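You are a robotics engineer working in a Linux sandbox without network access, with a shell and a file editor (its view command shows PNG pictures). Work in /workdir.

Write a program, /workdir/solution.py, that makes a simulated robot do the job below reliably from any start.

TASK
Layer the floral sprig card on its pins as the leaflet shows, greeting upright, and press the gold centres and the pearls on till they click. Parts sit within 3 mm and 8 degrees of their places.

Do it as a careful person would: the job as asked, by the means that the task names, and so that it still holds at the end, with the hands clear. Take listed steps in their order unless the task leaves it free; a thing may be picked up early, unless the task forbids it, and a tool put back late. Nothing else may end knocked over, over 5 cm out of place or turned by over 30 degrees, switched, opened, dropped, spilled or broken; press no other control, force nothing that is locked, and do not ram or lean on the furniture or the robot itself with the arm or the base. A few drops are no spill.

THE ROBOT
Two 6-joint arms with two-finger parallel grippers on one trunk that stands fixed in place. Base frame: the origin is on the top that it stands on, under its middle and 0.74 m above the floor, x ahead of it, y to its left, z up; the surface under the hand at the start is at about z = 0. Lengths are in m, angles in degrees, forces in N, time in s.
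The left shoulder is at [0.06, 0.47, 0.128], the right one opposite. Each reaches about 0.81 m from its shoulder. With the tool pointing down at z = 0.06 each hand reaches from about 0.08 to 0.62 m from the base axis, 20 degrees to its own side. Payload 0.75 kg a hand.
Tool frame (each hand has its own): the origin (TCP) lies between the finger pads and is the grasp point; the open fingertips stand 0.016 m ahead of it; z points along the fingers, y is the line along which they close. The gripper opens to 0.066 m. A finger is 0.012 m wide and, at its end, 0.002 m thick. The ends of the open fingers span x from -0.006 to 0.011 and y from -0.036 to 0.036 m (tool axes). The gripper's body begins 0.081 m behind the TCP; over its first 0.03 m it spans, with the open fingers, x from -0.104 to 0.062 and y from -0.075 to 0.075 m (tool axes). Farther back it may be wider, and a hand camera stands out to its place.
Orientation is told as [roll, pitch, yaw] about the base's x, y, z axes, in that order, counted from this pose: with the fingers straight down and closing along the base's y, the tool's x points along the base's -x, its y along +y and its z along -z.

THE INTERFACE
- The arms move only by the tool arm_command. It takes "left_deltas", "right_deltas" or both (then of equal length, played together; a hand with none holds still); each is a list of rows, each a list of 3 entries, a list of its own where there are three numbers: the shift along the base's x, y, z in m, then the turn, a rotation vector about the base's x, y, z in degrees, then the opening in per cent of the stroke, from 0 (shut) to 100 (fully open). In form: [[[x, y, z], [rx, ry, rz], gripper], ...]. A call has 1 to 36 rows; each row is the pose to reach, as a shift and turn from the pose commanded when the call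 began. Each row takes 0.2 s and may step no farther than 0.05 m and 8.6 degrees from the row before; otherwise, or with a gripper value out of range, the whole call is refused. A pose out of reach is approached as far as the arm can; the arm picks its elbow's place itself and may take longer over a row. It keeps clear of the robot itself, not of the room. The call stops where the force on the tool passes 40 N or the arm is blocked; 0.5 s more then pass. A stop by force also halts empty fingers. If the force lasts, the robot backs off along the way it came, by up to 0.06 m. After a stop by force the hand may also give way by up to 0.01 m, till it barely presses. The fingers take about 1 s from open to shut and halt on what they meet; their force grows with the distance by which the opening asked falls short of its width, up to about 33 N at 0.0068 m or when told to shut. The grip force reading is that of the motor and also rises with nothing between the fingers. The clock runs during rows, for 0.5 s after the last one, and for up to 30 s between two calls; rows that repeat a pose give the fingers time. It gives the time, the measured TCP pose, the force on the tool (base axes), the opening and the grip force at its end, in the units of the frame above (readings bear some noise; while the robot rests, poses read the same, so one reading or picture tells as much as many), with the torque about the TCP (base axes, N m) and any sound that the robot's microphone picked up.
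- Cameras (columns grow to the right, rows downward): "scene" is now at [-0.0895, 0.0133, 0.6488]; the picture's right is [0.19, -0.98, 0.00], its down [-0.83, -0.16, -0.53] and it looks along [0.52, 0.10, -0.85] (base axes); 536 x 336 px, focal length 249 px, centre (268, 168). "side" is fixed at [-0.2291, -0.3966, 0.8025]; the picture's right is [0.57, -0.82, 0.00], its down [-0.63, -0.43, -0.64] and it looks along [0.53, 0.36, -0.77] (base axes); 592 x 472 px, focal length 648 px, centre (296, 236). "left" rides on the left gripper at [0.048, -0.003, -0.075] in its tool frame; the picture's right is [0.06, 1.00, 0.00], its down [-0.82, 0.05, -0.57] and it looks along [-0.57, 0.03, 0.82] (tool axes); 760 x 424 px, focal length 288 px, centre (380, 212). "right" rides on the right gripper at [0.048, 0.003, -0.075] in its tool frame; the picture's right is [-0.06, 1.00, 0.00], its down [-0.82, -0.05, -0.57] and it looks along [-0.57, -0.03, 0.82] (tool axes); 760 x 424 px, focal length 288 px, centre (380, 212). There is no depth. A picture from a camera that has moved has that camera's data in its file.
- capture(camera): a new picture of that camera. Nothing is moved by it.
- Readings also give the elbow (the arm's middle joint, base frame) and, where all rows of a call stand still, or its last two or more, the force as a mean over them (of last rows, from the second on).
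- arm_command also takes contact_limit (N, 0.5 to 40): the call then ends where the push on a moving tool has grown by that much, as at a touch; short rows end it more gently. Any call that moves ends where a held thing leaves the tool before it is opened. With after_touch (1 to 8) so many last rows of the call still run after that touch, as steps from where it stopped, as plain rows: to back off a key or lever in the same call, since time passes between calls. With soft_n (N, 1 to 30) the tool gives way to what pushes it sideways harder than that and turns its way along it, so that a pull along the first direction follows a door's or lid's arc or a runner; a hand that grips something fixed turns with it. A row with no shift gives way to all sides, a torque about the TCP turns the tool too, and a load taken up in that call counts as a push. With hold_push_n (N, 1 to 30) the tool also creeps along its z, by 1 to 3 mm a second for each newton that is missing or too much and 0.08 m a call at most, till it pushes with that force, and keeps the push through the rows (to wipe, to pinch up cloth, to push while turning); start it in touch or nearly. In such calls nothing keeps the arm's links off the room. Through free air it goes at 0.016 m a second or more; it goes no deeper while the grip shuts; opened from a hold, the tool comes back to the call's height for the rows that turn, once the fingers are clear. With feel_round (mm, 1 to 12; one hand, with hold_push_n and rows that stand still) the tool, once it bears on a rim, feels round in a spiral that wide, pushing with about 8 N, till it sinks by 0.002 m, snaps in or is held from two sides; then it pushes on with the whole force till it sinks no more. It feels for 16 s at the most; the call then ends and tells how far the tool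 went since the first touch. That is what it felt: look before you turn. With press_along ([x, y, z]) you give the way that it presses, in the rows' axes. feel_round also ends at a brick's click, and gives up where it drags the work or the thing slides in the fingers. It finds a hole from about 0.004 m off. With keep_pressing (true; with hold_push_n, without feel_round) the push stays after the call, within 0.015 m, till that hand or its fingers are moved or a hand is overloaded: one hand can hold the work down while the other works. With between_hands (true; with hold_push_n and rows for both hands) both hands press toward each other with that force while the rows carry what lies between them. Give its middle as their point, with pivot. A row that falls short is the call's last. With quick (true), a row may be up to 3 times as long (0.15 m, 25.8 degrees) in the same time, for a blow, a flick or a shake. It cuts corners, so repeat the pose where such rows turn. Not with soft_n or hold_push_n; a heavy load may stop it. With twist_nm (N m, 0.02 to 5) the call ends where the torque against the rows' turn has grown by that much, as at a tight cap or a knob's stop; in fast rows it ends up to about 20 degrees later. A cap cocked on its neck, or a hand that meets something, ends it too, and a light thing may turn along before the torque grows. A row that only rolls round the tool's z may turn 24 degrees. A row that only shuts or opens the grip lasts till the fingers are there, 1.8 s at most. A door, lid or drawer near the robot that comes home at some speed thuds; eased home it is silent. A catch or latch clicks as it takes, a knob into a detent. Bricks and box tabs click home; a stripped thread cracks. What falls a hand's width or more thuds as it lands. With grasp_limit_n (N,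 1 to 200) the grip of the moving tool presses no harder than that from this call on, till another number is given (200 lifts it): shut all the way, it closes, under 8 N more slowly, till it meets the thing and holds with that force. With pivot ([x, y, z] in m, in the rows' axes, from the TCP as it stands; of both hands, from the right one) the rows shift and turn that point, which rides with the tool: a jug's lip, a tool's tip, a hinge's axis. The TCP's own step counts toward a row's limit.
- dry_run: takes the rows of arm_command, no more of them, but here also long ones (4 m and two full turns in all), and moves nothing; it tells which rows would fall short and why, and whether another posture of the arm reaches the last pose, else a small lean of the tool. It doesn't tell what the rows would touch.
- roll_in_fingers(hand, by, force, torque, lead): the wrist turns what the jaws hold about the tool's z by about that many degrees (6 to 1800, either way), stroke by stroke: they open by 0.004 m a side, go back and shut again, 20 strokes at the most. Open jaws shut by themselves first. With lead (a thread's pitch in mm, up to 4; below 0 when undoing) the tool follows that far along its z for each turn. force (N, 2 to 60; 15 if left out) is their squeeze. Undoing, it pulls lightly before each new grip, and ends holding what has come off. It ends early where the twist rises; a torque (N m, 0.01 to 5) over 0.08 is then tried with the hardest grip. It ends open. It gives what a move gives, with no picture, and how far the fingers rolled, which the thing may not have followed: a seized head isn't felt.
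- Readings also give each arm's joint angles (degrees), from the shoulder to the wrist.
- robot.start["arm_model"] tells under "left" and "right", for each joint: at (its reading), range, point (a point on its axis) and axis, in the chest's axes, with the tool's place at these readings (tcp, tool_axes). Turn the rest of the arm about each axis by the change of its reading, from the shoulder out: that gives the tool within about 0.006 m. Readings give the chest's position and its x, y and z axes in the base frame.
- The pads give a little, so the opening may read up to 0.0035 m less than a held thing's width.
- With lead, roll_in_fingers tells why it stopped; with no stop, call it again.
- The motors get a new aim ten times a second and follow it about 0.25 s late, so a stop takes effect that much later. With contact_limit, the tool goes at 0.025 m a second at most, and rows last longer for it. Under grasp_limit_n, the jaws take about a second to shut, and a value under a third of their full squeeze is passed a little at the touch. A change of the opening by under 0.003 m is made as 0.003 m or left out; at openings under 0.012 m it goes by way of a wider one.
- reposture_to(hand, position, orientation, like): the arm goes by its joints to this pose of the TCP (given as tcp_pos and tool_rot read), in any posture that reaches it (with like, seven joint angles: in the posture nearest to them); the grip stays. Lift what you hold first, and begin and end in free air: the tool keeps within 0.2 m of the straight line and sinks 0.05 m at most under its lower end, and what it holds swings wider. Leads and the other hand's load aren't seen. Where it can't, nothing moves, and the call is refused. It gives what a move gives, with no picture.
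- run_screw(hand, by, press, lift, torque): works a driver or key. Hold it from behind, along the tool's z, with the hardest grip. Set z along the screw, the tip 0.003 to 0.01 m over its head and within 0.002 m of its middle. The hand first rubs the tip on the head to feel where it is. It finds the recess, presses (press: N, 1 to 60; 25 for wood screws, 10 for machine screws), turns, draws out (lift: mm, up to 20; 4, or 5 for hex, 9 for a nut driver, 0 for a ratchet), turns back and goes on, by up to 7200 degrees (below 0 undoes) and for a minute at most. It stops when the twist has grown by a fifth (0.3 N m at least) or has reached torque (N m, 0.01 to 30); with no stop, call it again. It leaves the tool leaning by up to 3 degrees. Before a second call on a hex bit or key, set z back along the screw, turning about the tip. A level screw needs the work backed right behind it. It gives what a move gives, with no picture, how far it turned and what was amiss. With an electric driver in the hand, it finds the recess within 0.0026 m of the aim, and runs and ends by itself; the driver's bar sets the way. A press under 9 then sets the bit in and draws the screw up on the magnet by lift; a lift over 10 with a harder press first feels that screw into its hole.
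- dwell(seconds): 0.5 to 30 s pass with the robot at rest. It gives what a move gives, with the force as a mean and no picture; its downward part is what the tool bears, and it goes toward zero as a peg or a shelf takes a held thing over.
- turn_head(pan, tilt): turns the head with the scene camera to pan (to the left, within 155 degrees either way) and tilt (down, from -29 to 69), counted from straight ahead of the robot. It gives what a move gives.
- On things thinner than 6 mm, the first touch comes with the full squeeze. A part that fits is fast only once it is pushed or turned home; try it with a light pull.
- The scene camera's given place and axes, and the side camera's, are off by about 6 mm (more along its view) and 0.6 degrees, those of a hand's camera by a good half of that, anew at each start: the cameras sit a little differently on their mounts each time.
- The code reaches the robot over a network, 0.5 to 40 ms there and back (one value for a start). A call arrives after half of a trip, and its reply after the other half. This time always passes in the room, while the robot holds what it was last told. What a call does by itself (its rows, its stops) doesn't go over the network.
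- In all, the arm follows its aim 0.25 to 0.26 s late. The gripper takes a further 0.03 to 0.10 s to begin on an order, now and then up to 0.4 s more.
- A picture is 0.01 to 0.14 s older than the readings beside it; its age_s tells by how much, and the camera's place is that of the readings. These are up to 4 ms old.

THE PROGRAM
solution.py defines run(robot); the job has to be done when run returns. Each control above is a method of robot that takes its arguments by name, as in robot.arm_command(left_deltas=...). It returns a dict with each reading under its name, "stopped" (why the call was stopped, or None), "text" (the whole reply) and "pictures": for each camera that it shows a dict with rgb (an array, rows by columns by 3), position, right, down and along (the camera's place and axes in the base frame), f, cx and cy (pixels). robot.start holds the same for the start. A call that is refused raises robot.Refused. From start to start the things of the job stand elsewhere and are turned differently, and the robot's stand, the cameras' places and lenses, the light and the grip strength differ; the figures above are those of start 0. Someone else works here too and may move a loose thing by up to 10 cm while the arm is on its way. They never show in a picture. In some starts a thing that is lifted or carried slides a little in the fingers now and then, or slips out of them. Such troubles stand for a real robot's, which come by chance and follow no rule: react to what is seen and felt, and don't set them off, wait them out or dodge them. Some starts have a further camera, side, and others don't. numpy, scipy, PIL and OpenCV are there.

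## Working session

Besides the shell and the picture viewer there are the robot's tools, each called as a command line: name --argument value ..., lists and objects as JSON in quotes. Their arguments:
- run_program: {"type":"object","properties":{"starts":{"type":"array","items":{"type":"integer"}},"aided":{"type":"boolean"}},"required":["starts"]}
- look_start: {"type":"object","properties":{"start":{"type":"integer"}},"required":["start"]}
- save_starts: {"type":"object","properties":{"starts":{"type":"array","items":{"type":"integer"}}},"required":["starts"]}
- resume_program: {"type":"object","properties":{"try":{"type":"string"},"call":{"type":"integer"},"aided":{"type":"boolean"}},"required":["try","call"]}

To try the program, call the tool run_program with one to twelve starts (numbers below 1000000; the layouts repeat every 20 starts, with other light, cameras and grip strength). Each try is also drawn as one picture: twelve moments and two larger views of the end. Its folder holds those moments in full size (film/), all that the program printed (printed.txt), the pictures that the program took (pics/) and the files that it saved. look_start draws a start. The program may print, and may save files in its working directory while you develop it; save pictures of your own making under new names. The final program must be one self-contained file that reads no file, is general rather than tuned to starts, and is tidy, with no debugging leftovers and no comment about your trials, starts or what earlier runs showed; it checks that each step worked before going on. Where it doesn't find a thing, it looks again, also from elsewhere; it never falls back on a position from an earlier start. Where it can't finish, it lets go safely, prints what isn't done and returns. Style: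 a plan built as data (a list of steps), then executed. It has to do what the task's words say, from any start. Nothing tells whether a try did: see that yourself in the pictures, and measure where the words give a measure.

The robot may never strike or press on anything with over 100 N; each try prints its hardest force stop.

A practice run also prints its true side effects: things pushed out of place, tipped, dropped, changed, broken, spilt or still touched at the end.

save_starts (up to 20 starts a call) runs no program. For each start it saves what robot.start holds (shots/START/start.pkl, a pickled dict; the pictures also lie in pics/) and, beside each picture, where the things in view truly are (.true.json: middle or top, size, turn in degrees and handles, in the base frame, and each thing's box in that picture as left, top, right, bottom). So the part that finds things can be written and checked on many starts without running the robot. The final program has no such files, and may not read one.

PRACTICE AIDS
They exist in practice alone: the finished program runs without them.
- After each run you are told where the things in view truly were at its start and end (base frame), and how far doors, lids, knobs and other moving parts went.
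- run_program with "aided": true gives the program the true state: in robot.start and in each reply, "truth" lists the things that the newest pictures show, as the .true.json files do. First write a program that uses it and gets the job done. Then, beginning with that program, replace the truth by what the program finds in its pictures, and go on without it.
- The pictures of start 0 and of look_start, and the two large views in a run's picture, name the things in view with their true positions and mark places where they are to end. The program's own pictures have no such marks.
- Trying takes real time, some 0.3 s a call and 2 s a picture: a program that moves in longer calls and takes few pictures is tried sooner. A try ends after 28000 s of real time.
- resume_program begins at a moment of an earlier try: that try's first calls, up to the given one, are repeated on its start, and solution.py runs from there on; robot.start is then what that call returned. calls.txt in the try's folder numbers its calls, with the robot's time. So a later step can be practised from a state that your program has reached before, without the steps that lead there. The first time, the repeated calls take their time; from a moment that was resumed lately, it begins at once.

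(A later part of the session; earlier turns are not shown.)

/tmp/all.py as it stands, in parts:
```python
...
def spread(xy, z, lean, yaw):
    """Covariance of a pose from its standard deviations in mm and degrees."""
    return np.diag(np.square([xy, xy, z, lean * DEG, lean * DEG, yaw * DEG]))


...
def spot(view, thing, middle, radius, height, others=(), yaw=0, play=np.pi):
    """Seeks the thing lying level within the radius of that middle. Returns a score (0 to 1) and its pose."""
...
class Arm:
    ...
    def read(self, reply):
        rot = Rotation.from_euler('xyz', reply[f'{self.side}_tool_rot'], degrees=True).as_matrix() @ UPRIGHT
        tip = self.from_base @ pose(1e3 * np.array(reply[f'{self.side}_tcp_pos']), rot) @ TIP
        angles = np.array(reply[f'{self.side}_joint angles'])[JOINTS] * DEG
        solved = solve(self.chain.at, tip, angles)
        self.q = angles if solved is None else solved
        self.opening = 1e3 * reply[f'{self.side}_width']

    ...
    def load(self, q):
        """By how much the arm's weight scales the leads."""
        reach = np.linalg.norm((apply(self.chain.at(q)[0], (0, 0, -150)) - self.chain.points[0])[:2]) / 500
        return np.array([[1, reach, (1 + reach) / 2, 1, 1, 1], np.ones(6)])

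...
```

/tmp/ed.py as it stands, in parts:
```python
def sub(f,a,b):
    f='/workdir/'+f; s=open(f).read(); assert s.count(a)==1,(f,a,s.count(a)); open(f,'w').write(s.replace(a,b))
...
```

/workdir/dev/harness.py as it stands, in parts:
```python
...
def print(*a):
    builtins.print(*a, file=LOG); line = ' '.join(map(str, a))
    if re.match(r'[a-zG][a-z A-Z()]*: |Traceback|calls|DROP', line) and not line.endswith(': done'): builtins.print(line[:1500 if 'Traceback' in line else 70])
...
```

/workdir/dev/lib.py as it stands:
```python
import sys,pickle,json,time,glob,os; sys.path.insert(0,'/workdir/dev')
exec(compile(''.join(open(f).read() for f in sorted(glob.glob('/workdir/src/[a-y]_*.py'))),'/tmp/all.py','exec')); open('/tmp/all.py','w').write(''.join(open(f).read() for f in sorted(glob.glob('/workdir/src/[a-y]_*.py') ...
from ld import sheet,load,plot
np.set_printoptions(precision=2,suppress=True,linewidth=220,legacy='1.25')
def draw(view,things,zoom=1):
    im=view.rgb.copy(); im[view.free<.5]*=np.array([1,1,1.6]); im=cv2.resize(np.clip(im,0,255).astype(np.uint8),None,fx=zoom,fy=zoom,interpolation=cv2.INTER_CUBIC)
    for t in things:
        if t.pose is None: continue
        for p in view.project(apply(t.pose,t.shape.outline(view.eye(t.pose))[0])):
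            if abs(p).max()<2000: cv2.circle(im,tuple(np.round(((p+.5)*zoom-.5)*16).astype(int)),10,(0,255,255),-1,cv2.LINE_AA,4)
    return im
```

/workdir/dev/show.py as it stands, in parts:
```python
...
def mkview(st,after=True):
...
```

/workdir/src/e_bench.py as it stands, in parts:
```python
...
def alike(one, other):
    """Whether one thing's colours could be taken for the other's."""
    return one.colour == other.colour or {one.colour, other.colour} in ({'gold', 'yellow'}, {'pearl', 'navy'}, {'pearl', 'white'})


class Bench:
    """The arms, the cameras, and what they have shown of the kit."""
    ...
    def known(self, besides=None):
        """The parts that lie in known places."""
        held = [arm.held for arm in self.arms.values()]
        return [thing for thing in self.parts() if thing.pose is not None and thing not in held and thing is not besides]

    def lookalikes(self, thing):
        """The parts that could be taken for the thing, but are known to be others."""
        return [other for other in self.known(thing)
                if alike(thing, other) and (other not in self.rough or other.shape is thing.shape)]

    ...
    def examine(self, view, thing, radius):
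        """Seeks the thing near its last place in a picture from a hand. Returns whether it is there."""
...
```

```bash
cd /workdir; cat > dev/t_disc.py <<'E'
exec(open('/workdir/dev/show.py').read().split("if __name__")[0])
from multiprocessing import Pool
def one(run):
    looks,_=load(run); cv2.setNumThreads(1); out=run
    ks=[k for k,l in enumerate(looks[:9]) if abs(l['hand'][2,3]-125)<12 and abs(l['hand'][1,3]-135)<15]
    for mode in (0,1):
        found={}
        for k in ks:
            v,T=mkview(looks[k]); b=Bench.__new__(Bench); b.things={n:t for n,t in T.items() if n!='ring'}; b.card,b.mat,b.panel=T['card'],T['mat'],T['panel']; b.arms={}
            b.rough={T[n] for n in looks[k]['rough']}
            for n,t in T.items():
                if n.startswith(('pearl','centre')):
                    t.pose=found.get(n,(None,))[0]; t.doubt=spread(1,0,0,1)
                    if t.pose is not None: b.rough.add(t)
            for n,t in T.items():
                if n.startswith(('pearl','centre')) and t.pose is None:
                    others=[o for o in b.known(t) if alike(t,o)] if mode else b.lookalikes(t)
                    score,t.pose=spot(v,t,looks[k]['after'][:3,3],(220,62),t.rest,others)
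                    if score>.25 and b.examine(v,t,8): b.rough.add(t); found[n]=(t.pose,score,v.matches[t].hits/v.matches[t].shown)
                    else: t.pose=None
        out+=f'\n  {mode} '+'  '.join(f'{n[0]}({p[0,3]:.0f},{p[1,3]:.0f}) {s:.2f} {m:.2f}' for n,(p,s,m) in sorted(found.items()))
    return out
with Pool(2) as p:
    for r in p.imap(one,[os.path.basename(d) for a in sys.argv[1:] for d in sorted(glob.glob('/workdir/runs/'+a+'*'))]): print(r)
E
time python3 dev/t_disc.py 061 052 055
```

```text
061_start300
  0 c(0,103) 0.54 1.00  c(104,179) 0.58 1.00  c(87,147) 0.57 1.00  p(-133,173) 0.33 0.89  p(95,102) 0.81 1.00
  1 c(0,103) 0.54 1.00  c(104,179) 0.58 1.00  c(87,147) 0.57 1.00  p(-133,173) 0.33 0.89  p(95,102) 0.81 1.00
061_start301
  0 c(-172,177) 0.56 1.00  c(-1,102) 0.56 1.00  c(-51,102) 0.51 1.00  p(50,102) 0.66 0.78  p(62,180) 0.44 0.49
  1 c(-172,177) 0.56 1.00  c(-1,102) 0.56 1.00  c(-51,102) 0.51 1.00  p(50,102) 0.66 0.78  p(62,180) 0.44 0.49
061_start302
  0 c(-1,102) 0.56 1.00  c(-178,170) 0.56 1.00  c(-143,170) 0.55 1.00  p(-67,177) 0.61 0.84  p(-6,163) 0.27 0.47
  1 c(-1,102) 0.56 1.00  c(-178,170) 0.56 1.00  c(-143,170) 0.55 1.00  p(-67,177) 0.61 0.84  p(225,177) 0.52 0.80
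061_start303
  0 c(-124,159) 0.48 1.00  c(-99,102) 0.44 1.00  c(80,156) 0.41 0.96  p(112,166) 0.64 1.00
  1 c(-124,159) 0.48 1.00  c(-99,102) 0.44 1.00  c(80,156) 0.41 0.96  p(112,166) 0.64 1.00  p(50,177) 0.51 0.69
061_start304
  0 c(-142,165) 0.54 1.00  c(-109,154) 0.53 0.97  c(143,180) 0.61 1.00  p(28,101) 0.52 0.51  p(101,138) 0.85 0.94
  1 c(-142,165) 0.54 1.00  c(-109,154) 0.53 0.97  c(143,180) 0.61 1.00  p(28,101) 0.51 0.51  p(101,138) 0.85 0.94
061_start305
  0 c(-1,103) 0.59 1.00  c(-112,168) 0.57 0.95  c(-51,103) 0.55 1.00  p(44,139) 0.50 0.85  p(97,164) 0.85 1.00
  1 c(-1,103) 0.59 1.00  c(-112,168) 0.57 0.95  c(-51,103) 0.55 1.00  p(44,139) 0.50 0.85  p(97,164) 0.85 1.00
061_start306
  0 c(-190,177) 0.57 1.00  c(-100,102) 0.49 1.00  c(90,143) 0.61 1.00  p(-70,159) 0.81 0.90  p(79,171) 0.39 0.82
  1 c(-190,177) 0.57 1.00  c(-100,102) 0.49 1.00  c(90,143) 0.61 1.00  p(-70,159) 0.81 0.90  p(79,171) 0.39 0.82
061_start307
  0 c(38,118) 0.60 1.00  c(-112,168) 0.59 0.91  c(83,140) 0.29 1.00  p(-2,163) 0.49 0.47  p(129,171) 0.88 0.86
  1 c(38,118) 0.60 1.00  c(-112,168) 0.59 0.91  c(83,140) 0.29 1.00  p(129,171) 0.88 0.86  p(164,180) 0.75 0.89
061_start308
  0 c(-86,156) 0.53 1.00  c(-99,102) 0.48 1.00  c(87,168) 0.64 1.00  p(136,180) 0.84 0.89  p(38,178) 0.68 0.67
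  1 c(-86,156) 0.53 1.00  c(-99,102) 0.48 1.00  c(87,168) 0.64 1.00  p(136,180) 0.84 0.89  p(38,178) 0.68 0.67
061_start309
  0 c(-104,168) 0.55 0.97  c(-50,102) 0.52 1.00  c(82,160) 0.26 0.99  p(50,103) 0.69 0.71  p(14,163) 0.34 0.49
  1 c(-104,168) 0.55 0.97  c(-50,102) 0.52 1.00  c(82,160) 0.26 0.99  p(50,103) 0.69 0.71  p(169,177) 0.81 0.87
061_start310
  0 c(-51,102) 0.53 1.00  c(36,96) 0.44 1.00  c(100,134) 0.57 1.00  p(-95,153) 0.68 0.93  p(29,137) 0.55 0.78
  1 c(-51,102) 0.53 1.00  c(36,96) 0.44 1.00  c(100,134) 0.57 1.00  p(-95,153) 0.68 0.93  p(29,137) 0.56 0.78
061_start313
  0 c(-1,102) 0.56 1.00  c(-101,102) 0.48 1.00  c(77,159) 0.40 0.89  p(71,122) 0.67 0.82
  1 c(-1,102) 0.56 1.00  c(-101,102) 0.48 1.00  c(77,159) 0.40 0.89  p(71,122) 0.67 0.82  p(170,179) 0.47 0.89
052_start37
  0 c(-125,176) 0.57 1.00  c(-99,101) 0.51 1.00  c(80,172) 0.33 0.86  p(-17,178) 0.50 0.50  p(-70,156) 0.48 0.61
  1 c(-125,176) 0.57 1.00  c(-99,101) 0.51 1.00  c(80,172) 0.33 0.86  p(-17,178) 0.50 0.50  p(-70,156) 0.48 0.61
052_start49
  0 c(-105,169) 0.58 1.00  c(-51,103) 0.54 1.00  c(81,161) 0.38 1.00  p(49,103) 0.56 0.96  p(168,177) 0.73 0.91
  1 c(-105,169) 0.58 1.00  c(-51,103) 0.54 1.00  c(81,161) 0.38 1.00  p(49,103) 0.56 0.96  p(168,177) 0.73 0.91
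052_start50
  0 c(-50,103) 0.51 1.00  c(38,95) 0.57 0.84  c(100,134) 0.51 1.00  p(-94,154) 0.88 0.90  p(30,138) 0.74 0.79
  1 c(-50,103) 0.51 1.00  c(38,95) 0.57 0.84  c(100,134) 0.51 1.00  p(-94,154) 0.88 0.90  p(30,138) 0.76 0.79
052_start53
  0 c(0,102) 0.60 0.99  c(-100,102) 0.55 0.99  c(79,159) 0.46 0.87  p(73,122) 0.64 0.69
  1 c(0,102) 0.60 0.99  c(-100,102) 0.55 0.99  c(79,159) 0.46 0.87  p(73,122) 0.64 0.69  p(171,179) 0.46 0.87
052_start58
  0 c(-210,170) 0.55 1.00  c(83,179) 0.31 1.00  c(105,147) 0.61 1.00  p(-105,166) 0.75 0.87  p(17,164) 0.38 0.49
  1 c(-210,170) 0.55 1.00  c(83,179) 0.31 1.00  c(105,147) 0.61 1.00  p(-105,166) 0.75 0.87  p(77,129) 0.87 1.00
052_start59
  0 c(-187,167) 0.59 1.00  c(76,127) 0.32 0.46  c(-78,174) 0.54 0.92  p(49,131) 0.79 0.86  p(153,177) 0.86 0.90
  1 c(-187,167) 0.59 1.00  c(76,127) 0.32 0.46  c(-78,174) 0.54 0.92  p(49,131) 0.79 0.86  p(153,177) 0.86 0.90
052_start60
  0 c(1,102) 0.57 1.00  c(104,179) 0.59 1.00  c(87,147) 0.58 1.00  p(-133,173) 0.87 0.93  p(-4,163) 0.45 0.54
  1 c(1,102) 0.57 1.00  c(104,179) 0.59 1.00  c(87,147) 0.58 1.00  p(-133,173) 0.87 0.93  p(95,102) 0.85 0.99
052_start61
  0 c(-0,102) 0.57 1.00  c(-172,177) 0.55 1.00  c(-50,102) 0.51 1.00  p(50,102) 0.61 0.75  p(62,180) 0.43 0.46
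  1 c(-0,102) 0.57 1.00  c(-172,177) 0.55 1.00  c(-50,102) 0.51 1.00  p(50,102) 0.61 0.75  p(62,180) 0.43 0.46
052_start63
  0 c(-124,159) 0.52 0.94  c(-100,102) 0.48 1.00  c(80,156) 0.43 0.95  p(112,166) 0.81 1.00  p(50,177) 0.74 0.77
  1 c(-124,159) 0.52 0.94  c(-100,102) 0.48 1.00  c(80,156) 0.43 0.95  p(112,166) 0.81 1.00  p(50,177) 0.74 0.77
052_start65
  0 c(-2,103) 0.55 1.00  c(-113,168) 0.53 0.95  c(-51,102) 0.51 1.00  p(44,139) 0.67 0.81  p(98,164) 0.84 1.00
  1 c(-2,103) 0.55 1.00  c(-113,168) 0.53 0.95  c(-51,102) 0.51 1.00  p(44,139) 0.67 0.81  p(98,164) 0.84 1.00
052_start68
  0 c(-86,156) 0.57 0.95  c(-99,101) 0.53 1.00  c(87,168) 0.67 1.00  p(45,178) 0.68 0.61  p(18,163) 0.36 0.46
  1 c(-86,156) 0.57 0.95  c(-99,101) 0.53 1.00  c(87,168) 0.67 1.00  p(45,178) 0.68 0.61  p(136,180) 0.67 0.91
052_start69
  0 c(-103,168) 0.55 0.96  c(-49,102) 0.54 1.00  c(83,160) 0.27 1.00  p(51,103) 0.48 0.98  p(168,177) 0.68 0.89
  1 c(-103,168) 0.55 0.96  c(-49,102) 0.54 1.00  c(83,160) 0.27 1.00  p(51,103) 0.48 0.98  p(168,177) 0.68 0.89
055_start70
  0 c(38,96) 0.59 0.93  c(-50,102) 0.52 1.00  c(100,134) 0.54 1.00  p(-93,154) 0.53 0.93  p(30,137) 0.47 0.86
  1 c(38,96) 0.59 0.93  c(-50,102) 0.52 1.00  c(100,134) 0.54 1.00  p(-93,154) 0.53 0.93  p(30,137) 0.47 0.86
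055_start71
  0 c(-133,174) 0.59 1.00  c(-1,103) 0.56 1.00  c(105,168) 0.66 1.00  p(-65,164) 0.78 0.89  p(71,149) 0.64 0.71
  1 c(-133,174) 0.59 1.00  c(-1,103) 0.56 1.00  c(105,168) 0.66 1.00  p(-65,164) 0.78 0.89  p(71,149) 0.58 0.71
055_start72
  0 c(-205,166) 0.62 1.00  c(1,102) 0.59 1.00  c(-101,171) 0.57 0.95  p(-28,180) 0.64 0.85  p(211,179) 0.69 0.89
  1 c(-205,166) 0.62 1.00  c(1,102) 0.59 1.00  c(-101,171) 0.57 0.95  p(-28,180) 0.65 0.85  p(211,179) 0.69 0.89
055_start73
  0 c(-0,102) 0.56 1.00  c(-100,102) 0.49 1.00  c(78,159) 0.48 0.88  p(71,122) 0.72 0.83  p(-5,163) 0.55 0.47
  1 c(-0,102) 0.56 1.00  c(-100,102) 0.49 1.00  c(78,159) 0.48 0.88  p(71,122) 0.72 0.83  p(171,179) 0.69 0.86
055_start74
  0 c(-121,166) 0.51 0.96  c(-52,103) 0.50 1.00  c(195,178) 0.56 1.00  p(51,130) 0.67 0.81  p(92,172) 0.85 1.00
  1 c(-121,166) 0.51 0.96  c(-52,103) 0.50 1.00  c(195,178) 0.56 1.00  p(51,130) 0.67 0.81  p(92,172) 0.85 1.00
055_start75
  0 c(1,102) 0.57 1.00  c(-93,176) 0.53 0.93  c(-49,102) 0.51 1.00  p(53,180) 0.69 0.75  p(-4,163) 0.42 0.47
  1 c(1,102) 0.57 1.00  c(-93,176) 0.53 0.93  c(-49,102) 0.51 1.00  p(53,180) 0.69 0.75  p(81,127) 0.88 1.00
055_start76
  0 c(57,122) 0.57 1.00  c(-98,102) 0.49 1.00  c(87,158) 0.62 1.00  p(-63,154) 0.81 0.89  p(-90,154) 0.80 0.84
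  1 c(57,122) 0.57 1.00  c(-98,102) 0.49 1.00  c(87,158) 0.62 1.00  p(-63,154) 0.81 0.89  p(-90,154) 0.80 0.84
055_start77
  0 c(-126,176) 0.54 0.93  c(-99,102) 0.49 1.00  c(78,172) 0.26 0.86  p(-69,156) 0.87 0.89  p(-18,178) 0.73 0.58
  1 c(-126,176) 0.54 0.93  c(-99,102) 0.49 1.00  c(78,172) 0.26 0.86  p(-69,156) 0.87 0.89  p(-18,178) 0.71 0.60
real	0m17.035s
user	0m30.396s
sys	0m2.286s
```

```bash
cd /workdir; ls; wc -l src/*; grep -n "lookalikes\|def alike\|def known" src/*.py
```

```text
__pycache__
dev
mont.py
pics
runs
shots
solution.py
src
start0
v
  106 src/a_head.py
  234 src/b_shapes.py
  356 src/c_vision.py
  399 src/d_arm.py
  320 src/e_bench.py
  109 src/f_panel.py
  359 src/g_parts.py
  132 src/h_plan.py
 2015 total
src/e_bench.py:13:def alike(one, other):
src/e_bench.py:34:    def known(self, besides=None):
src/e_bench.py:39:    def lookalikes(self, thing):
src/e_bench.py:170:        score, thing.pose = spot(view, thing, middle, radius, thing.rest, self.lookalikes(thing))
src/e_bench.py:180:        others, last = self.lookalikes(thing), (*thing.trail, (0, 135))[0]
src/e_bench.py:213:        others, best, most = self.lookalikes(thing), None, 0.5
```

```bash
cd /workdir; cat src/e_bench.py
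```

```text
# ---------------------------------------------------------------- keeping track of things

FROM_BASE = pose(rot=turn(z=90 * DEG))
BARE_MAT = np.array([(x, y, MAT_TOP) for x in range(-330, 331, 6) for y in range(-82, 183, 6)
                     if abs(y) > 75 or x > 100 or -135 < x < -100])
# How far a held thing may have moved since the last look, along and about the tool's axes.
CREPT, PUSHED, SLIPPED = (np.diag(np.square(np.multiply(deviations, [1, 1, 1, DEG, DEG, DEG]))) for deviations in (
    (0.15, 0.05, 0.1, 0.5, 0.7, 0.7), (0.7, 0.1, 0.8, 2, 3, 1.5), (1.2, 0.2, 2.5, 4, 10, 8)))


def alike(one, other):
    """Whether one thing's colours could be taken for the other's."""
    return one.colour == other.colour or {one.colour, other.colour} in ({'gold', 'yellow'}, {'pearl', 'navy'}, {'pearl', 'white'})


class Bench:
    """The arms, the cameras, and what they have shown of the kit."""

    def __init__(self, robot):
        self.robot, self.things = robot, kit()
        self.card, self.mat, self.panel = (self.things[name] for name in ('card', 'mat', 'panel'))
        self.arms = {side: Arm(robot, side, FROM_BASE) for side in ('left', 'right')}
        self.ring = None                # the print on the laid panel
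        self.rough = set()              # things that have yet to be seen closely

    def picture(self, camera):
        return self.robot.capture(camera=camera)['pictures'][camera]

    def parts(self):
        return [thing for thing in self.things.values() if thing not in (self.card, self.mat)]

    def known(self, besides=None):
        """The parts that lie in known places."""
        held = [arm.held for arm in self.arms.values()]
        return [thing for thing in self.parts() if thing.pose is not None and thing not in held and thing is not besides]

    def lookalikes(self, thing):
        """The parts that could be taken for the thing, but are known to be others."""
        return [other for other in self.known(thing)
                if alike(thing, other) and (other not in self.rough or other.shape is thing.shape)]

    def floor(self, point):
        """The height of the top under that point."""
        if np.all(abs(point[:2]) < (85, 60)):
            return PANEL_TOP if self.panel.placed else CARD_TOP
        return MAT_TOP * np.all(abs(point[:2] - self.mat.pose[:2, 3]) < (340, 140))

    def layers_under(self, thing):
        """The laid parts that the thing lies on."""
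        return [other for other in self.known(thing) if other.placed and other is not self.panel
                and other.summit < thing.summit - 2.6 and np.linalg.norm((other.pose - thing.pose)[:2, 3]) < 15]

    def fixtures(self, besides=None):
        """Points of the pins and of the stands, but for the one that a thing still lies on."""
        pins = [(x, y, z) for x, y, top in PINS.values() for z in (20, top)]
        stands = [thing.stand for thing in self.parts() if thing.stand is not None and not (thing is besides and thing.on_stand)]
        return np.vstack([pins, *stands])

    def handiest(self, point, obstacles=np.zeros((0, 3)), choices=((0,),)):
        """The arm that is best brought to that point, pointing down, and its hand's poses there.

        Each choice is a set of shifts toward the hand's camera. Away from the card, the camera should look back at it.
        """
        best = (np.inf,)
        for shifts, yaw, arm in product(choices, np.arange(24) * 15 * DEG, self.arms.values()):
            goals = [down(point, yaw) @ pose((shift, 0, 0)) for shift in shifts]
            averted = ramp(np.hypot(*point[:2]), 70, 150) * (1 - np.cos(yaw - np.arctan2(point[1], point[0])))
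            cost = averted + shifts[0] / 25 + np.linalg.norm(difference(goals[0], arm.hand) / [400, 400, 400, 4, 4, 4])
            if cost < best[0] and all(arm.posture(goal) is not None for goal in goals):
                cost += max(arm.strain(goal, 0, obstacles) for goal in goals)
                best = (cost, arm, goals) if cost < best[0] else best
        if len(best) == 1:
            raise OutOfReach(f'neither arm can reach {np.round(point)}')
        return best[1:]

    @staticmethod
    def park(arm):
        """Takes the hand up and aside, out of the head's view and the other hand's way."""
        hand, shoulder = arm.hand, arm.chain.points[0]
        aside = down((0.85 * shoulder[0] + 0.15 * arm.from_base[0, 3], shoulder[1] + 290, 170), -90 * DEG)
        if np.linalg.norm((aside - hand)[:3, 3]) > 30:
            arm.travel(*[raised(hand, 45)] * int(hand[2, 3] < 70 and arm.posture(raised(hand, 45)) is not None), aside)
        arm.anchor()

    def make_way(self, arm):
        for other in self.arms.values():
            if other is not arm and abs(other.hand[0, 3]) < 330:
                self.park(other)

    def get_ready(self):
        """Finds the card and the kit, and learns where the hands truly are."""
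        for arm in self.arms.values():
            self.park(arm)
        self.survey(*self.find_card())
        for arm in self.arms.values():
            self.find_fingers(arm)
            self.take_bearings(arm)
            self.tour(arm)

    def find_card(self):
        """Makes the card's frame that of the arms. Returns the head's picture and its camera's pose."""
        for pan, tilt_down in ((0, 60), (20, 55), (-20, 55), (0, 45)):
            self.robot.turn_head(pan=pan, tilt=tilt_down)
            picture = self.picture('scene')
            view = View(picture, grey_of(picture['rgb']), FROM_BASE @ camera_pose(picture))
            score, where = spot(view, self.card, np.array([0, 300]), (350, 250), CARD_TOP)
            if score > 0.5:
                from_base = inverse(raised(where, -CARD_TOP)) @ FROM_BASE
                for side, old in list(self.arms.items()):
                    arm = self.arms[side] = Arm(self.robot, side, from_base)
                    arm.q, arm.order = old.q, old.order
                self.card.pose, self.card.doubt = pose((0, 0, CARD_TOP)), spread(0, 0, 0, 0)
                self.mat.pose, self.mat.doubt = pose((0, 50, 0)), spread(10, 0, 0, 2)
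                return picture, from_base @ camera_pose(picture)
        raise Trouble('the card was not found')

    def survey(self, picture, camera):
        """Seeks the cut-outs in the head's picture, in which the caps are too small to tell."""
        view = View(picture, grey_of(picture['rgb']), camera)
        view.balance(BARE_MAT)
        align(view, [self.card, self.mat], spread(15, 5, 0.6, 3), np.zeros(3), reaches_for(14))
        self.mat.doubt = spread(2, 0, 0, 0.4)
        on_mat = np.zeros_like(view.free)
        fill(on_mat, view.cover(self.mat.shape, self.mat.pose))
        fill(on_mat, view.cover(rectangle(100, 75, 0, 0), self.card.pose), 0)
        view.free *= on_mat
        for thing in self.parts():
            if isinstance(thing.shape, Flat):
                score, where = spot(view, thing, self.mat.pose[:3, 3], (330, 135), thing.rest, self.known())
                if score > 0.1:
                    thing.pose, thing.doubt = where, spread(4, 0, 0, 5)
                    self.rough.add(thing)

    def find_fingers(self, arm):
        """Learns how the camera sits on the hand from the outline of the open fingers."""
        self.make_way(arm)
        for x, y in ((120, 60), (200, 40), (0, 20)):
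            arm.travel(down((x * np.sign(arm.chain.points[0, 0]), y, 150), -90 * DEG), opening=STROKE)
            picture = self.picture(arm.side)
            arm.grey = grey_of(picture['rgb'])
            view = View(picture, arm.grey, inverse(arm.chain.at(arm.q)[0]) @ arm.from_base @ camera_pose(picture))
            fingers = Thing('fingers', 'dark', Fingers(arm.opening), 0, np.eye(4), spread(0, 0, 0, 0))
            if align(view, [fingers], spread(4, 4, 0.35, 0.35), view.camera[:3, 3], reaches_for(40))[2][fingers].good(0.7):
                arm.mount = view.camera
                return
        raise Trouble(f'the {arm.side} camera does not show its fingers')

    def take_bearings(self, arm):
        """Learns anew where the hand truly is, by looking at the card from two sides."""
        self.make_way(arm)
        arm.errors, side = Errors(), np.sign(arm.chain.points[0, 0])
        for x, y, z, yaw in ((20, -10, 90, 20), (60, 0, 62, 90)):
            arm.carry(down((side * x, y, z), (side * yaw - 90) * DEG))
            self.look(arm)

    def tour(self, arm):
        """Looks at the arm's half of the mat."""
        side = np.sign(arm.chain.points[0, 0])
        for x, y, z, yaw in ((170, 40, 75, 70), (150, 135, 125, 0)):
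            arm.travel(down((side * x, y, z), (side * yaw - 90) * DEG))
            view = self.look(arm)
        for thing in self.parts():
            if thing.pose is None:
                self.discover(view, thing, arm.hand[:3, 3], (220, 62))

    def discover(self, view, thing, middle, radius):
        """Seeks a thing whose place is unknown, lying as it was laid out, in a picture from a hand."""
        score, thing.pose = spot(view, thing, middle, radius, thing.rest, self.lookalikes(thing))
        if score > 0.25 and self.examine(view, thing, 8):
            self.rough.add(thing)
        else:
            thing.pose = None

    def search(self, thing):
        """Seeks a lost thing where it has been, then all over the mat. Returns whether it was found."""
        if any(self.locate(thing, place) for place in thing.trail):
            return True
        others, last = self.lookalikes(thing), (*thing.trail, (0, 135))[0]
        stations = sorted(product((-170, 170), (135, 45, -45)), key=lambda station: np.hypot(*np.subtract(last, station)))
        for x, y in [np.clip(last, (-300, -45), (300, 135)), *stations]:
            arm, goal = self.arms['left' if x < 0 else 'right'], down((x, y, 130), np.sign(60.5 - y) * 90 * DEG)
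            if arm.posture(goal) is None:
                continue
            self.make_way(arm)
            arm.carry(goal, STROKE)
            view = self.look(arm)
            for _ in range(3):
                score, where = spot(view, thing, np.array([x, y]), (220, min(110, 200 - y)), MAT_TOP, others)
                if score < 0.25:
                    break
                if self.locate(thing, where[:2, 3]):
                    return True
                others.append(replace(thing, pose=where))
        return False

    def locate(self, thing, place):
        """Seeks a thing near that place, lying any way, in two pictures. Returns whether it was found."""
        try:
            arm, goals = self.handiest((*place, 75 + 0.7 * thing.shape.radius), choices=((35, -30), (85, 20), (135, 70)))
        except OutOfReach:
            return False
        self.make_way(arm)
        views = []
        for goal in goals:
            arm.carry(goal, STROKE)
            views.append(self.look(arm))
        return self.recognise(views, thing, np.array([*place, self.floor(np.array(place))]))

    def recognise(self, views, thing, middle):
        """Gives the thing the pose near the middle that these pictures bear out, if there is one."""
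        others, best, most = self.lookalikes(thing), None, 0.5
        for leaning in (False, True):
            for start in likely_poses(views, thing, middle, others, leaning) if most < 0.75 else ():
                gap = start[2, 3] - self.floor(start[:3, 3]) - thing.shape.radius * (start[2, 2] < 0.5)
                trials = [(start, (3, 8)), (start, (3, 0.1)), (raised(start, -gap), (0.1, 0.1))]
                for where, slack in trials[:1 if leaning else 3]:
                    trial = replace(thing, pose=where, doubt=spread(2, *slack, 8), slack=np.minimum(slack, (1, 3)))
                    share = fit_all(views, trial, 10) - np.dot(trial.slack, (0.025, 0.012)) - 0.12 * trial.toppled
                    twins = [other.middle - trial.middle for other in others if other.shape is thing.shape]
                    apart = all(np.hypot(*twin[:2]) > 9 for twin in twins)
                    if share > most and apart and np.mean([coloured(view, trial) for view in views]) > 0.3:
                        best, most = trial, share
        if best:
            thing.pose, thing.doubt, thing.slack = best.pose, best.doubt + spread(0.5, *best.slack, 2), tuple(best.slack)
            self.rough.discard(thing)
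        return bool(best)

    def look(self, arm, beside=None, touched=False):
        """Takes a picture from the hand, and refines by it where the hand and the things in view are.

        That includes what the hand holds, or what the arm beside it holds; this may have touched something.
        """
        view = View(self.picture(arm.side), arm.grey, arm.hand @ arm.mount)
        view.hide_fingers(arm.hand, arm.opening)
        arm.grey = arm.grey + view.balance(BARE_MAT)
        if arm.held:
            doubts = (turned_doubt(doubt, arm.hand[:3, :3]) for doubt in (PUSHED if touched else CREPT, SLIPPED))
            self.see_grip(arm, view, *doubts)
        self.see_marks(arm, view.without([other.carried() for other in (arm, beside) if other and other.held]))
        view.camera = arm.hand @ arm.mount
        if beside:
            self.see_grip(beside, view, spread(1, 1, 1, 0.7), spread(8, 8, 3, 4))
        rest = view.without([other.carried() for other in (arm, beside) if other and other.held])
        for thing in self.known():
            if thing in self.rough and rest.share(thing) > 0.9 and view.distance(thing) < min(220, 1.5 * view.eye(thing.pose)[2]):
                self.examine(rest, thing, 12)
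        return view

    def see_marks(self, arm, view):
        """Learns the hand's true pose from the things that are well known and show where they should."""
        hand, doubt = arm.hand, arm.doubt()
        unsure = np.sqrt(np.diag(doubt)) * view.focal
        reaches = reaches_for(4 * (unsure[:3].max() / (hand[2, 3] + 80) + unsure[3:].max()))
        fixed = [self.card, self.mat]
        marks = [self.ring if thing is self.panel and thing.placed else thing for thing in fixed + self.known()]
        marks = [thing for thing in marks if thing and thing not in self.rough and view.share(thing) > 0]
        amiss = []
        while marks:
            trials = [replace(t, doubt=t.doubt + spread(0.06, 0, 0, 0.1) * (t not in fixed)) for t in marks]
            twist, left, matches = align(view, trials, doubt, hand[:3, 3], reaches)
            view.matches.update(zip(marks, matches.values()))
            poor = [t for t in marks if view.matches[t].shown > 20 and not view.matches[t].good(0.3, 0)]
            if not poor:
                for thing, trial in zip(marks, trials):
                    thing.pose, thing.doubt = trial.pose, trial.doubt
                if sum(match.hits for match in matches.values()) > 80:
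                    self.rough.update(thing for thing in amiss if thing not in fixed and not thing.placed)
                return arm.learn(nudged(hand, twist), twist, doubt, left)
            view.camera, amiss = hand @ arm.mount, amiss + poor
            marks = [thing for thing in marks if thing not in poor]

    def check_bearings(self, arm, view):
        """Makes sure that the card, or what lies on it, was seen where it should be."""
        marks = [match for thing, match in view.matches.items() if thing is self.card or thing.placed]
        if sum(match.hits for match in marks if match.good(0.3, 0)) <= 40:
            self.take_bearings(arm)
            raise Trouble('the card does not show where it should')

    def examine(self, view, thing, radius):
        """Seeks the thing near its last place in a picture from a hand. Returns whether it is there."""
        others = [other for other in self.known(thing) if other not in self.rough]
        clear = view.without([other for other in others if other.summit > thing.summit + 1])
        period, yaw = thing.shape.period, heading(thing.pose)
        starts = [thing.pose]
        if not thing.placed and not any(thing.slack):
            others = [other for other in others if alike(thing, other)]
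            score, where = spot(clear, thing, thing.pose[:3, 3], radius, thing.pose[2, 3], others, yaw, radius / 16)
            starts += [where] * int(score > 0.15)
        elif thing.placed and len(thing.shape.holes) == 1:
            starts += [thing.pose @ pose(rot=turn(z=angle)) for angle in np.arange(8 * DEG, period - 4 * DEG, 8 * DEG)]
        best, match = None, Match()
        for slack, start in product(dict.fromkeys([thing.slack if thing.placed else (0, 0), thing.slack]), starts):
            trial = replace(thing, pose=start, doubt=spread(1.5, *slack, 5 * (period > 1 or thing.toppled)))
            found = fit(clear, trial, 7)
            if found.good(0.45) and found.hits > 1.1 * match.hits:
                best, match = trial, found
            if match.good(0.75):
                break
        view.matches[thing] = match
        if best is None:
            return False
        thing.pose, thing.doubt = best.pose, best.doubt + spread(0.3, 0, 0, 0.3)
        thing.note_stand()
        self.rough.discard(thing)
        return True

    @staticmethod
    def see_grip(arm, view, creep, slip):
        """Refines the pose of the held thing, which has crept a little in the fingers or has slipped."""
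        best = None
        for doubt, pixels in ((creep, 5), (slip, 20)):
            trial = arm.carried()
            trial.doubt += doubt
            match = fit(view, trial, pixels)
            if best is None or match.hits > 1.15 * view.matches[arm.held].hits + 3:
                best, view.matches[arm.held] = trial, match
        if view.matches[arm.held].good(0.3):
            arm.note_grip(best)
```

```bash
cd /workdir; cp -r src /tmp/src_v12; python3 - <<'E'
exec(open('/tmp/ed.py').read())
sub('src/e_bench.py',"""        score, thing.pose = spot(view, thing, middle, radius, thing.rest, self.lookalikes(thing))
""","""        others = [other for other in self.known(thing) if alike(thing, other)]
        score, thing.pose = spot(view, thing, middle, radius, thing.rest, others)
""")
E
python3 dev/lint.py; cat dev/build.sh; cat src/a_head.py src/h_plan.py
```

```text
undefined self in top
unused globals set()
unused attrs set()
unknown attrs set()
lines 2016 long []
#!/bin/bash
# build.sh [main file]: dev build with the harness; with no argument, the final program
cd /workdir
if [ -n "$1" ]; then cat src/[a-z]_*.py dev/harness.py dev/$1 > solution.py; else cat src/[a-z]_*.py > solution.py; fi
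python3 -m py_compile solution.py
"""Layers the floral sprig card on its pins and presses the centres and pearls on.

Lengths are in mm and angles in radians. Poses are 4 x 4 matrices in the card's
frame: x to the card's right, y to its top, z up from the table. A hand's pose is
that of the point between its fingertips, with the tool's axes.
"""
from collections import defaultdict
from contextlib import suppress
from copy import copy
from dataclasses import dataclass, replace
from itertools import product

import cv2
import numpy as np
from scipy.spatial import cKDTree
from scipy.spatial.transform import Rotation

DEG = np.pi / 180


class Trouble(Exception):
    """A step did not work out."""


class OutOfReach(Trouble):
    """The way of a hand leaves its arm's reach."""


# ---------------------------------------------------------------- geometry

def pose(p=(0, 0, 0), rot=np.eye(3)):
    out = np.eye(4)
    out[:3, :3], out[:3, 3] = rot, p
    return out


def turn(x=0.0, y=0.0, z=0.0):
    return Rotation.from_rotvec([x, y, z]).as_matrix()


def inverse(t):
    return pose(-t[:3, :3].T @ t[:3, 3], t[:3, :3].T)


def apply(t, points):
    return np.asarray(points, float) @ t[:3, :3].T + t[:3, 3]


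def nudged(t, twist):
    """The pose shifted by twist[:3] and turned about its origin by twist[3:]."""
    return pose(t[:3, 3] + twist[:3], turn(*twist[3:]) @ t[:3, :3])


def difference(a, b):
    """The twist that takes pose b to pose a."""
    return np.r_[a[:3, 3] - b[:3, 3], Rotation.from_matrix(a[:3, :3] @ b[:3, :3].T).as_rotvec()]


def raised(t, height):
    return pose(t[:3, 3] + [0, 0, height], t[:3, :3])


def heading(t):
    return np.arctan2(t[1, 0] - t[0, 1], t[0, 0] + t[1, 1])


def wrapped(angle, period=2 * np.pi):
    return (angle + period / 2) % period - period / 2


def unit(v):
    return v / (np.linalg.norm(v, axis=-1, keepdims=True) + 1e-12)


def ramp(x, start, end):
    return np.clip((x - start) / (end - start), 0, 1)


def spread(xy, z, lean, yaw):
    """Covariance of a pose from its standard deviations in mm and degrees."""
    return np.diag(np.square([xy, xy, z, lean * DEG, lean * DEG, yaw * DEG]))


def turned_doubt(doubt, rot):
    both = np.kron(np.eye(2), rot)
    return both @ doubt @ both.T


def circle(radius, angles):
    return radius * np.c_[np.cos(angles), np.sin(angles)]


def at_height(points, z):
    return np.c_[points, np.broadcast_to(z, len(points))]


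def along_edges(corners, spacing, closed=True):
    """Points along a polygon's edges, and the edges' directions there."""
    ends = np.roll(corners, -1, axis=0)
    points, ways = [], []
    for a, b in list(zip(corners, ends))[:None if closed else -1]:
        count = max(1, round(np.linalg.norm(b - a) / spacing))
        points.append(a + (np.arange(count)[:, None] + 0.5) / count * (b - a))
        ways.append(np.tile(unit(b - a), (count, 1)))
    return np.vstack(points), np.vstack(ways)



# ---------------------------------------------------------------- the plan

@dataclass
class Step:
    action: object
    part: str
    hold: Hold
    pins: tuple
    seat: float         # height of the part's underside when it is home
    angle: float = 0    # degrees
    thing: Thing = None
    misses: int = 0     # how often the part has missed its pins
    presses: int = 0    # how often it was pressed in vain
    grasps: tuple = ()  # the hand's poses in which it has been grasped

    @property
    def top(self):
        return max(PINS[pin][2] for pin in self.pins)

    def target(self, thing):
        middle = np.mean([PINS[pin] for pin in self.pins], axis=0) - thing.shape.holes.mean(axis=0)
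        return pose((*middle[:2], self.seat), turn(z=self.angle * DEG))

    def release(self, thing):
        """The thing's pose when it is let go."""
        return raised(self.target(thing), self.top - self.hold.depth - self.seat)

    def tried(self, hand):
        """How many of the earlier grasps were much like this one."""
        return sum(np.linalg.norm((hand - old)[:3, 3]) < 6 and abs(hand[:3, 1] @ old[:3, 1]) > 0.96 for old in self.grasps)

    def __str__(self):
        return self.part + f' ({self.pins[0]} pin)' * (len(self.pins) == 1)


# The force limit holds from the first touch only if the fingers are told to shut all the way.
# The limp blossoms yield to any force, so the fingers must stop short on them.
STEM = Hold((0, 180), height=-1.5, force=7, give=0.8, play=6)
LEAVES = Hold((0,), height=-1.5, force=6, give=0.5, play=5, shifts=(0, 17, -17))
LARGE = Hold((-18, 18), height=3.5, force=7, give=6.5, play=4, soft=True)
LIMP = replace(LARGE, force=12, give=8, squeeze=5)
SMALL = Hold((-18, 18), height=3.3, force=6, give=6.5, play=3.5, depth=6, soft=True)
BANNER = Hold((0, 180), height=-0.5, force=8, give=1.2, play=4, shifts=(0, 10, -10))
CENTRE = Hold((0,), height=5, force=20, give=5.5, play=2, depth=4.5, squeeze=6.5)
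PEARL = replace(CENTRE, height=3)

PLAN = [
    Step(lay_panel, 'panel', None, tuple(PINS), 14.3),
    Step(lay, 'stem', STEM, ('pink', 'orange', 'yellow'), 16.3),
    Step(lay, 'leaves', LEAVES, ('pink',), 19.4, 108),
    Step(lay, 'leaves', LEAVES, ('orange',), 19.4, 82),
    Step(lay, 'leaves', LEAVES, ('yellow',), 19.4, 64.6),
    Step(lay, 'large pink', LIMP, ('pink',), 21.9, 0),
    Step(lay, 'large orange', LIMP, ('orange',), 21.9, 18),
    Step(lay, 'large yellow', LARGE, ('yellow',), 21.9, 36),
    Step(lay, 'small pink', SMALL, ('pink',), 25.6, 36),
    Step(lay, 'small orange', SMALL, ('orange',), 25.6, 54),
    Step(lay, 'small yellow', SMALL, ('yellow',), 25.6, 0),
    Step(press_on, 'centre', CENTRE, ('pink',), 29.3),
    Step(press_on, 'centre', CENTRE, ('orange',), 29.3),
    Step(press_on, 'centre', CENTRE, ('yellow',), 29.3),
    Step(lay, 'banner', BANNER, ('left', 'right'), 16.3),
    Step(press_on, 'pearl', PEARL, ('left',), 21.3),
    Step(press_on, 'pearl', PEARL, ('right',), 21.3),
]
TRIES = 15


def part_for(bench, step):
    """Of the loose parts that fit the step, the one farthest from the robot."""
    loose = [thing for thing in bench.parts() if thing.name.startswith(step.part) and not thing.placed]
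    return max(loose, key=lambda thing: -np.inf if thing.pose is None else thing.pose[1, 3])


def regroup(bench, arm):
    """Takes the hand back from the work, and sees what it still holds."""
    thing, arm.adrift = arm.held, True
    if thing and not (arm.opening > 0.3 if thing is bench.panel else still_held(arm, bench.look(arm, touched=True))):
        arm.held = None
        thing.lose((arm.hand @ arm.grip)[:3, 3])
    if arm.hand[2, 3] < CRUISE - 15:
        if not arm.held:
            arm.fingers(arm.opening + 9)
        if arm.held or arm.hand[2, 2] < -0.9:
            arm.lift(max(6, 44 - arm.hand[2, 3]))
        else:
            arm.travel(arm.hand @ pose((0, 0, -30)), speed=10)


def carry_out(bench, step):
    lost = 0
    for attempt in range(TRIES):
        try:
            step.thing = step.thing or part_for(bench, step)
            if step.thing.pose is None and not bench.search(step.thing):
                lost += 1
                raise Trouble('it was not found')
            return step.action(bench, step, step.thing)
        except Trouble as trouble:
            print(f'{step}: {trouble}')
            if lost > 1:
                break
            for arm in bench.arms.values():
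                with suppress(Trouble):
                    regroup(bench, arm)
    raise Trouble(f'{step} failed {attempt + 1} times')


def leave(bench):
    """Sets down what is still held where it was taken from, and takes the hands away."""
    for arm in bench.arms.values():
        with suppress(Trouble):
            if arm.held:
                arm.carry(raised(arm.origin, 6))
                let_go(arm)
        with suppress(Trouble):
            bench.park(arm)


def run(robot):
    bench, steps = Bench(robot), [replace(step) for step in PLAN]
    try:
        bench.get_ready()
        while steps:
            carry_out(bench, steps[0])
            print(f'{steps.pop(0)}: done')
    except Trouble as trouble:
        print(f'Gave up: {trouble}. Not done: {", ".join(map(str, steps))}.')
    finally:
        leave(bench)
```

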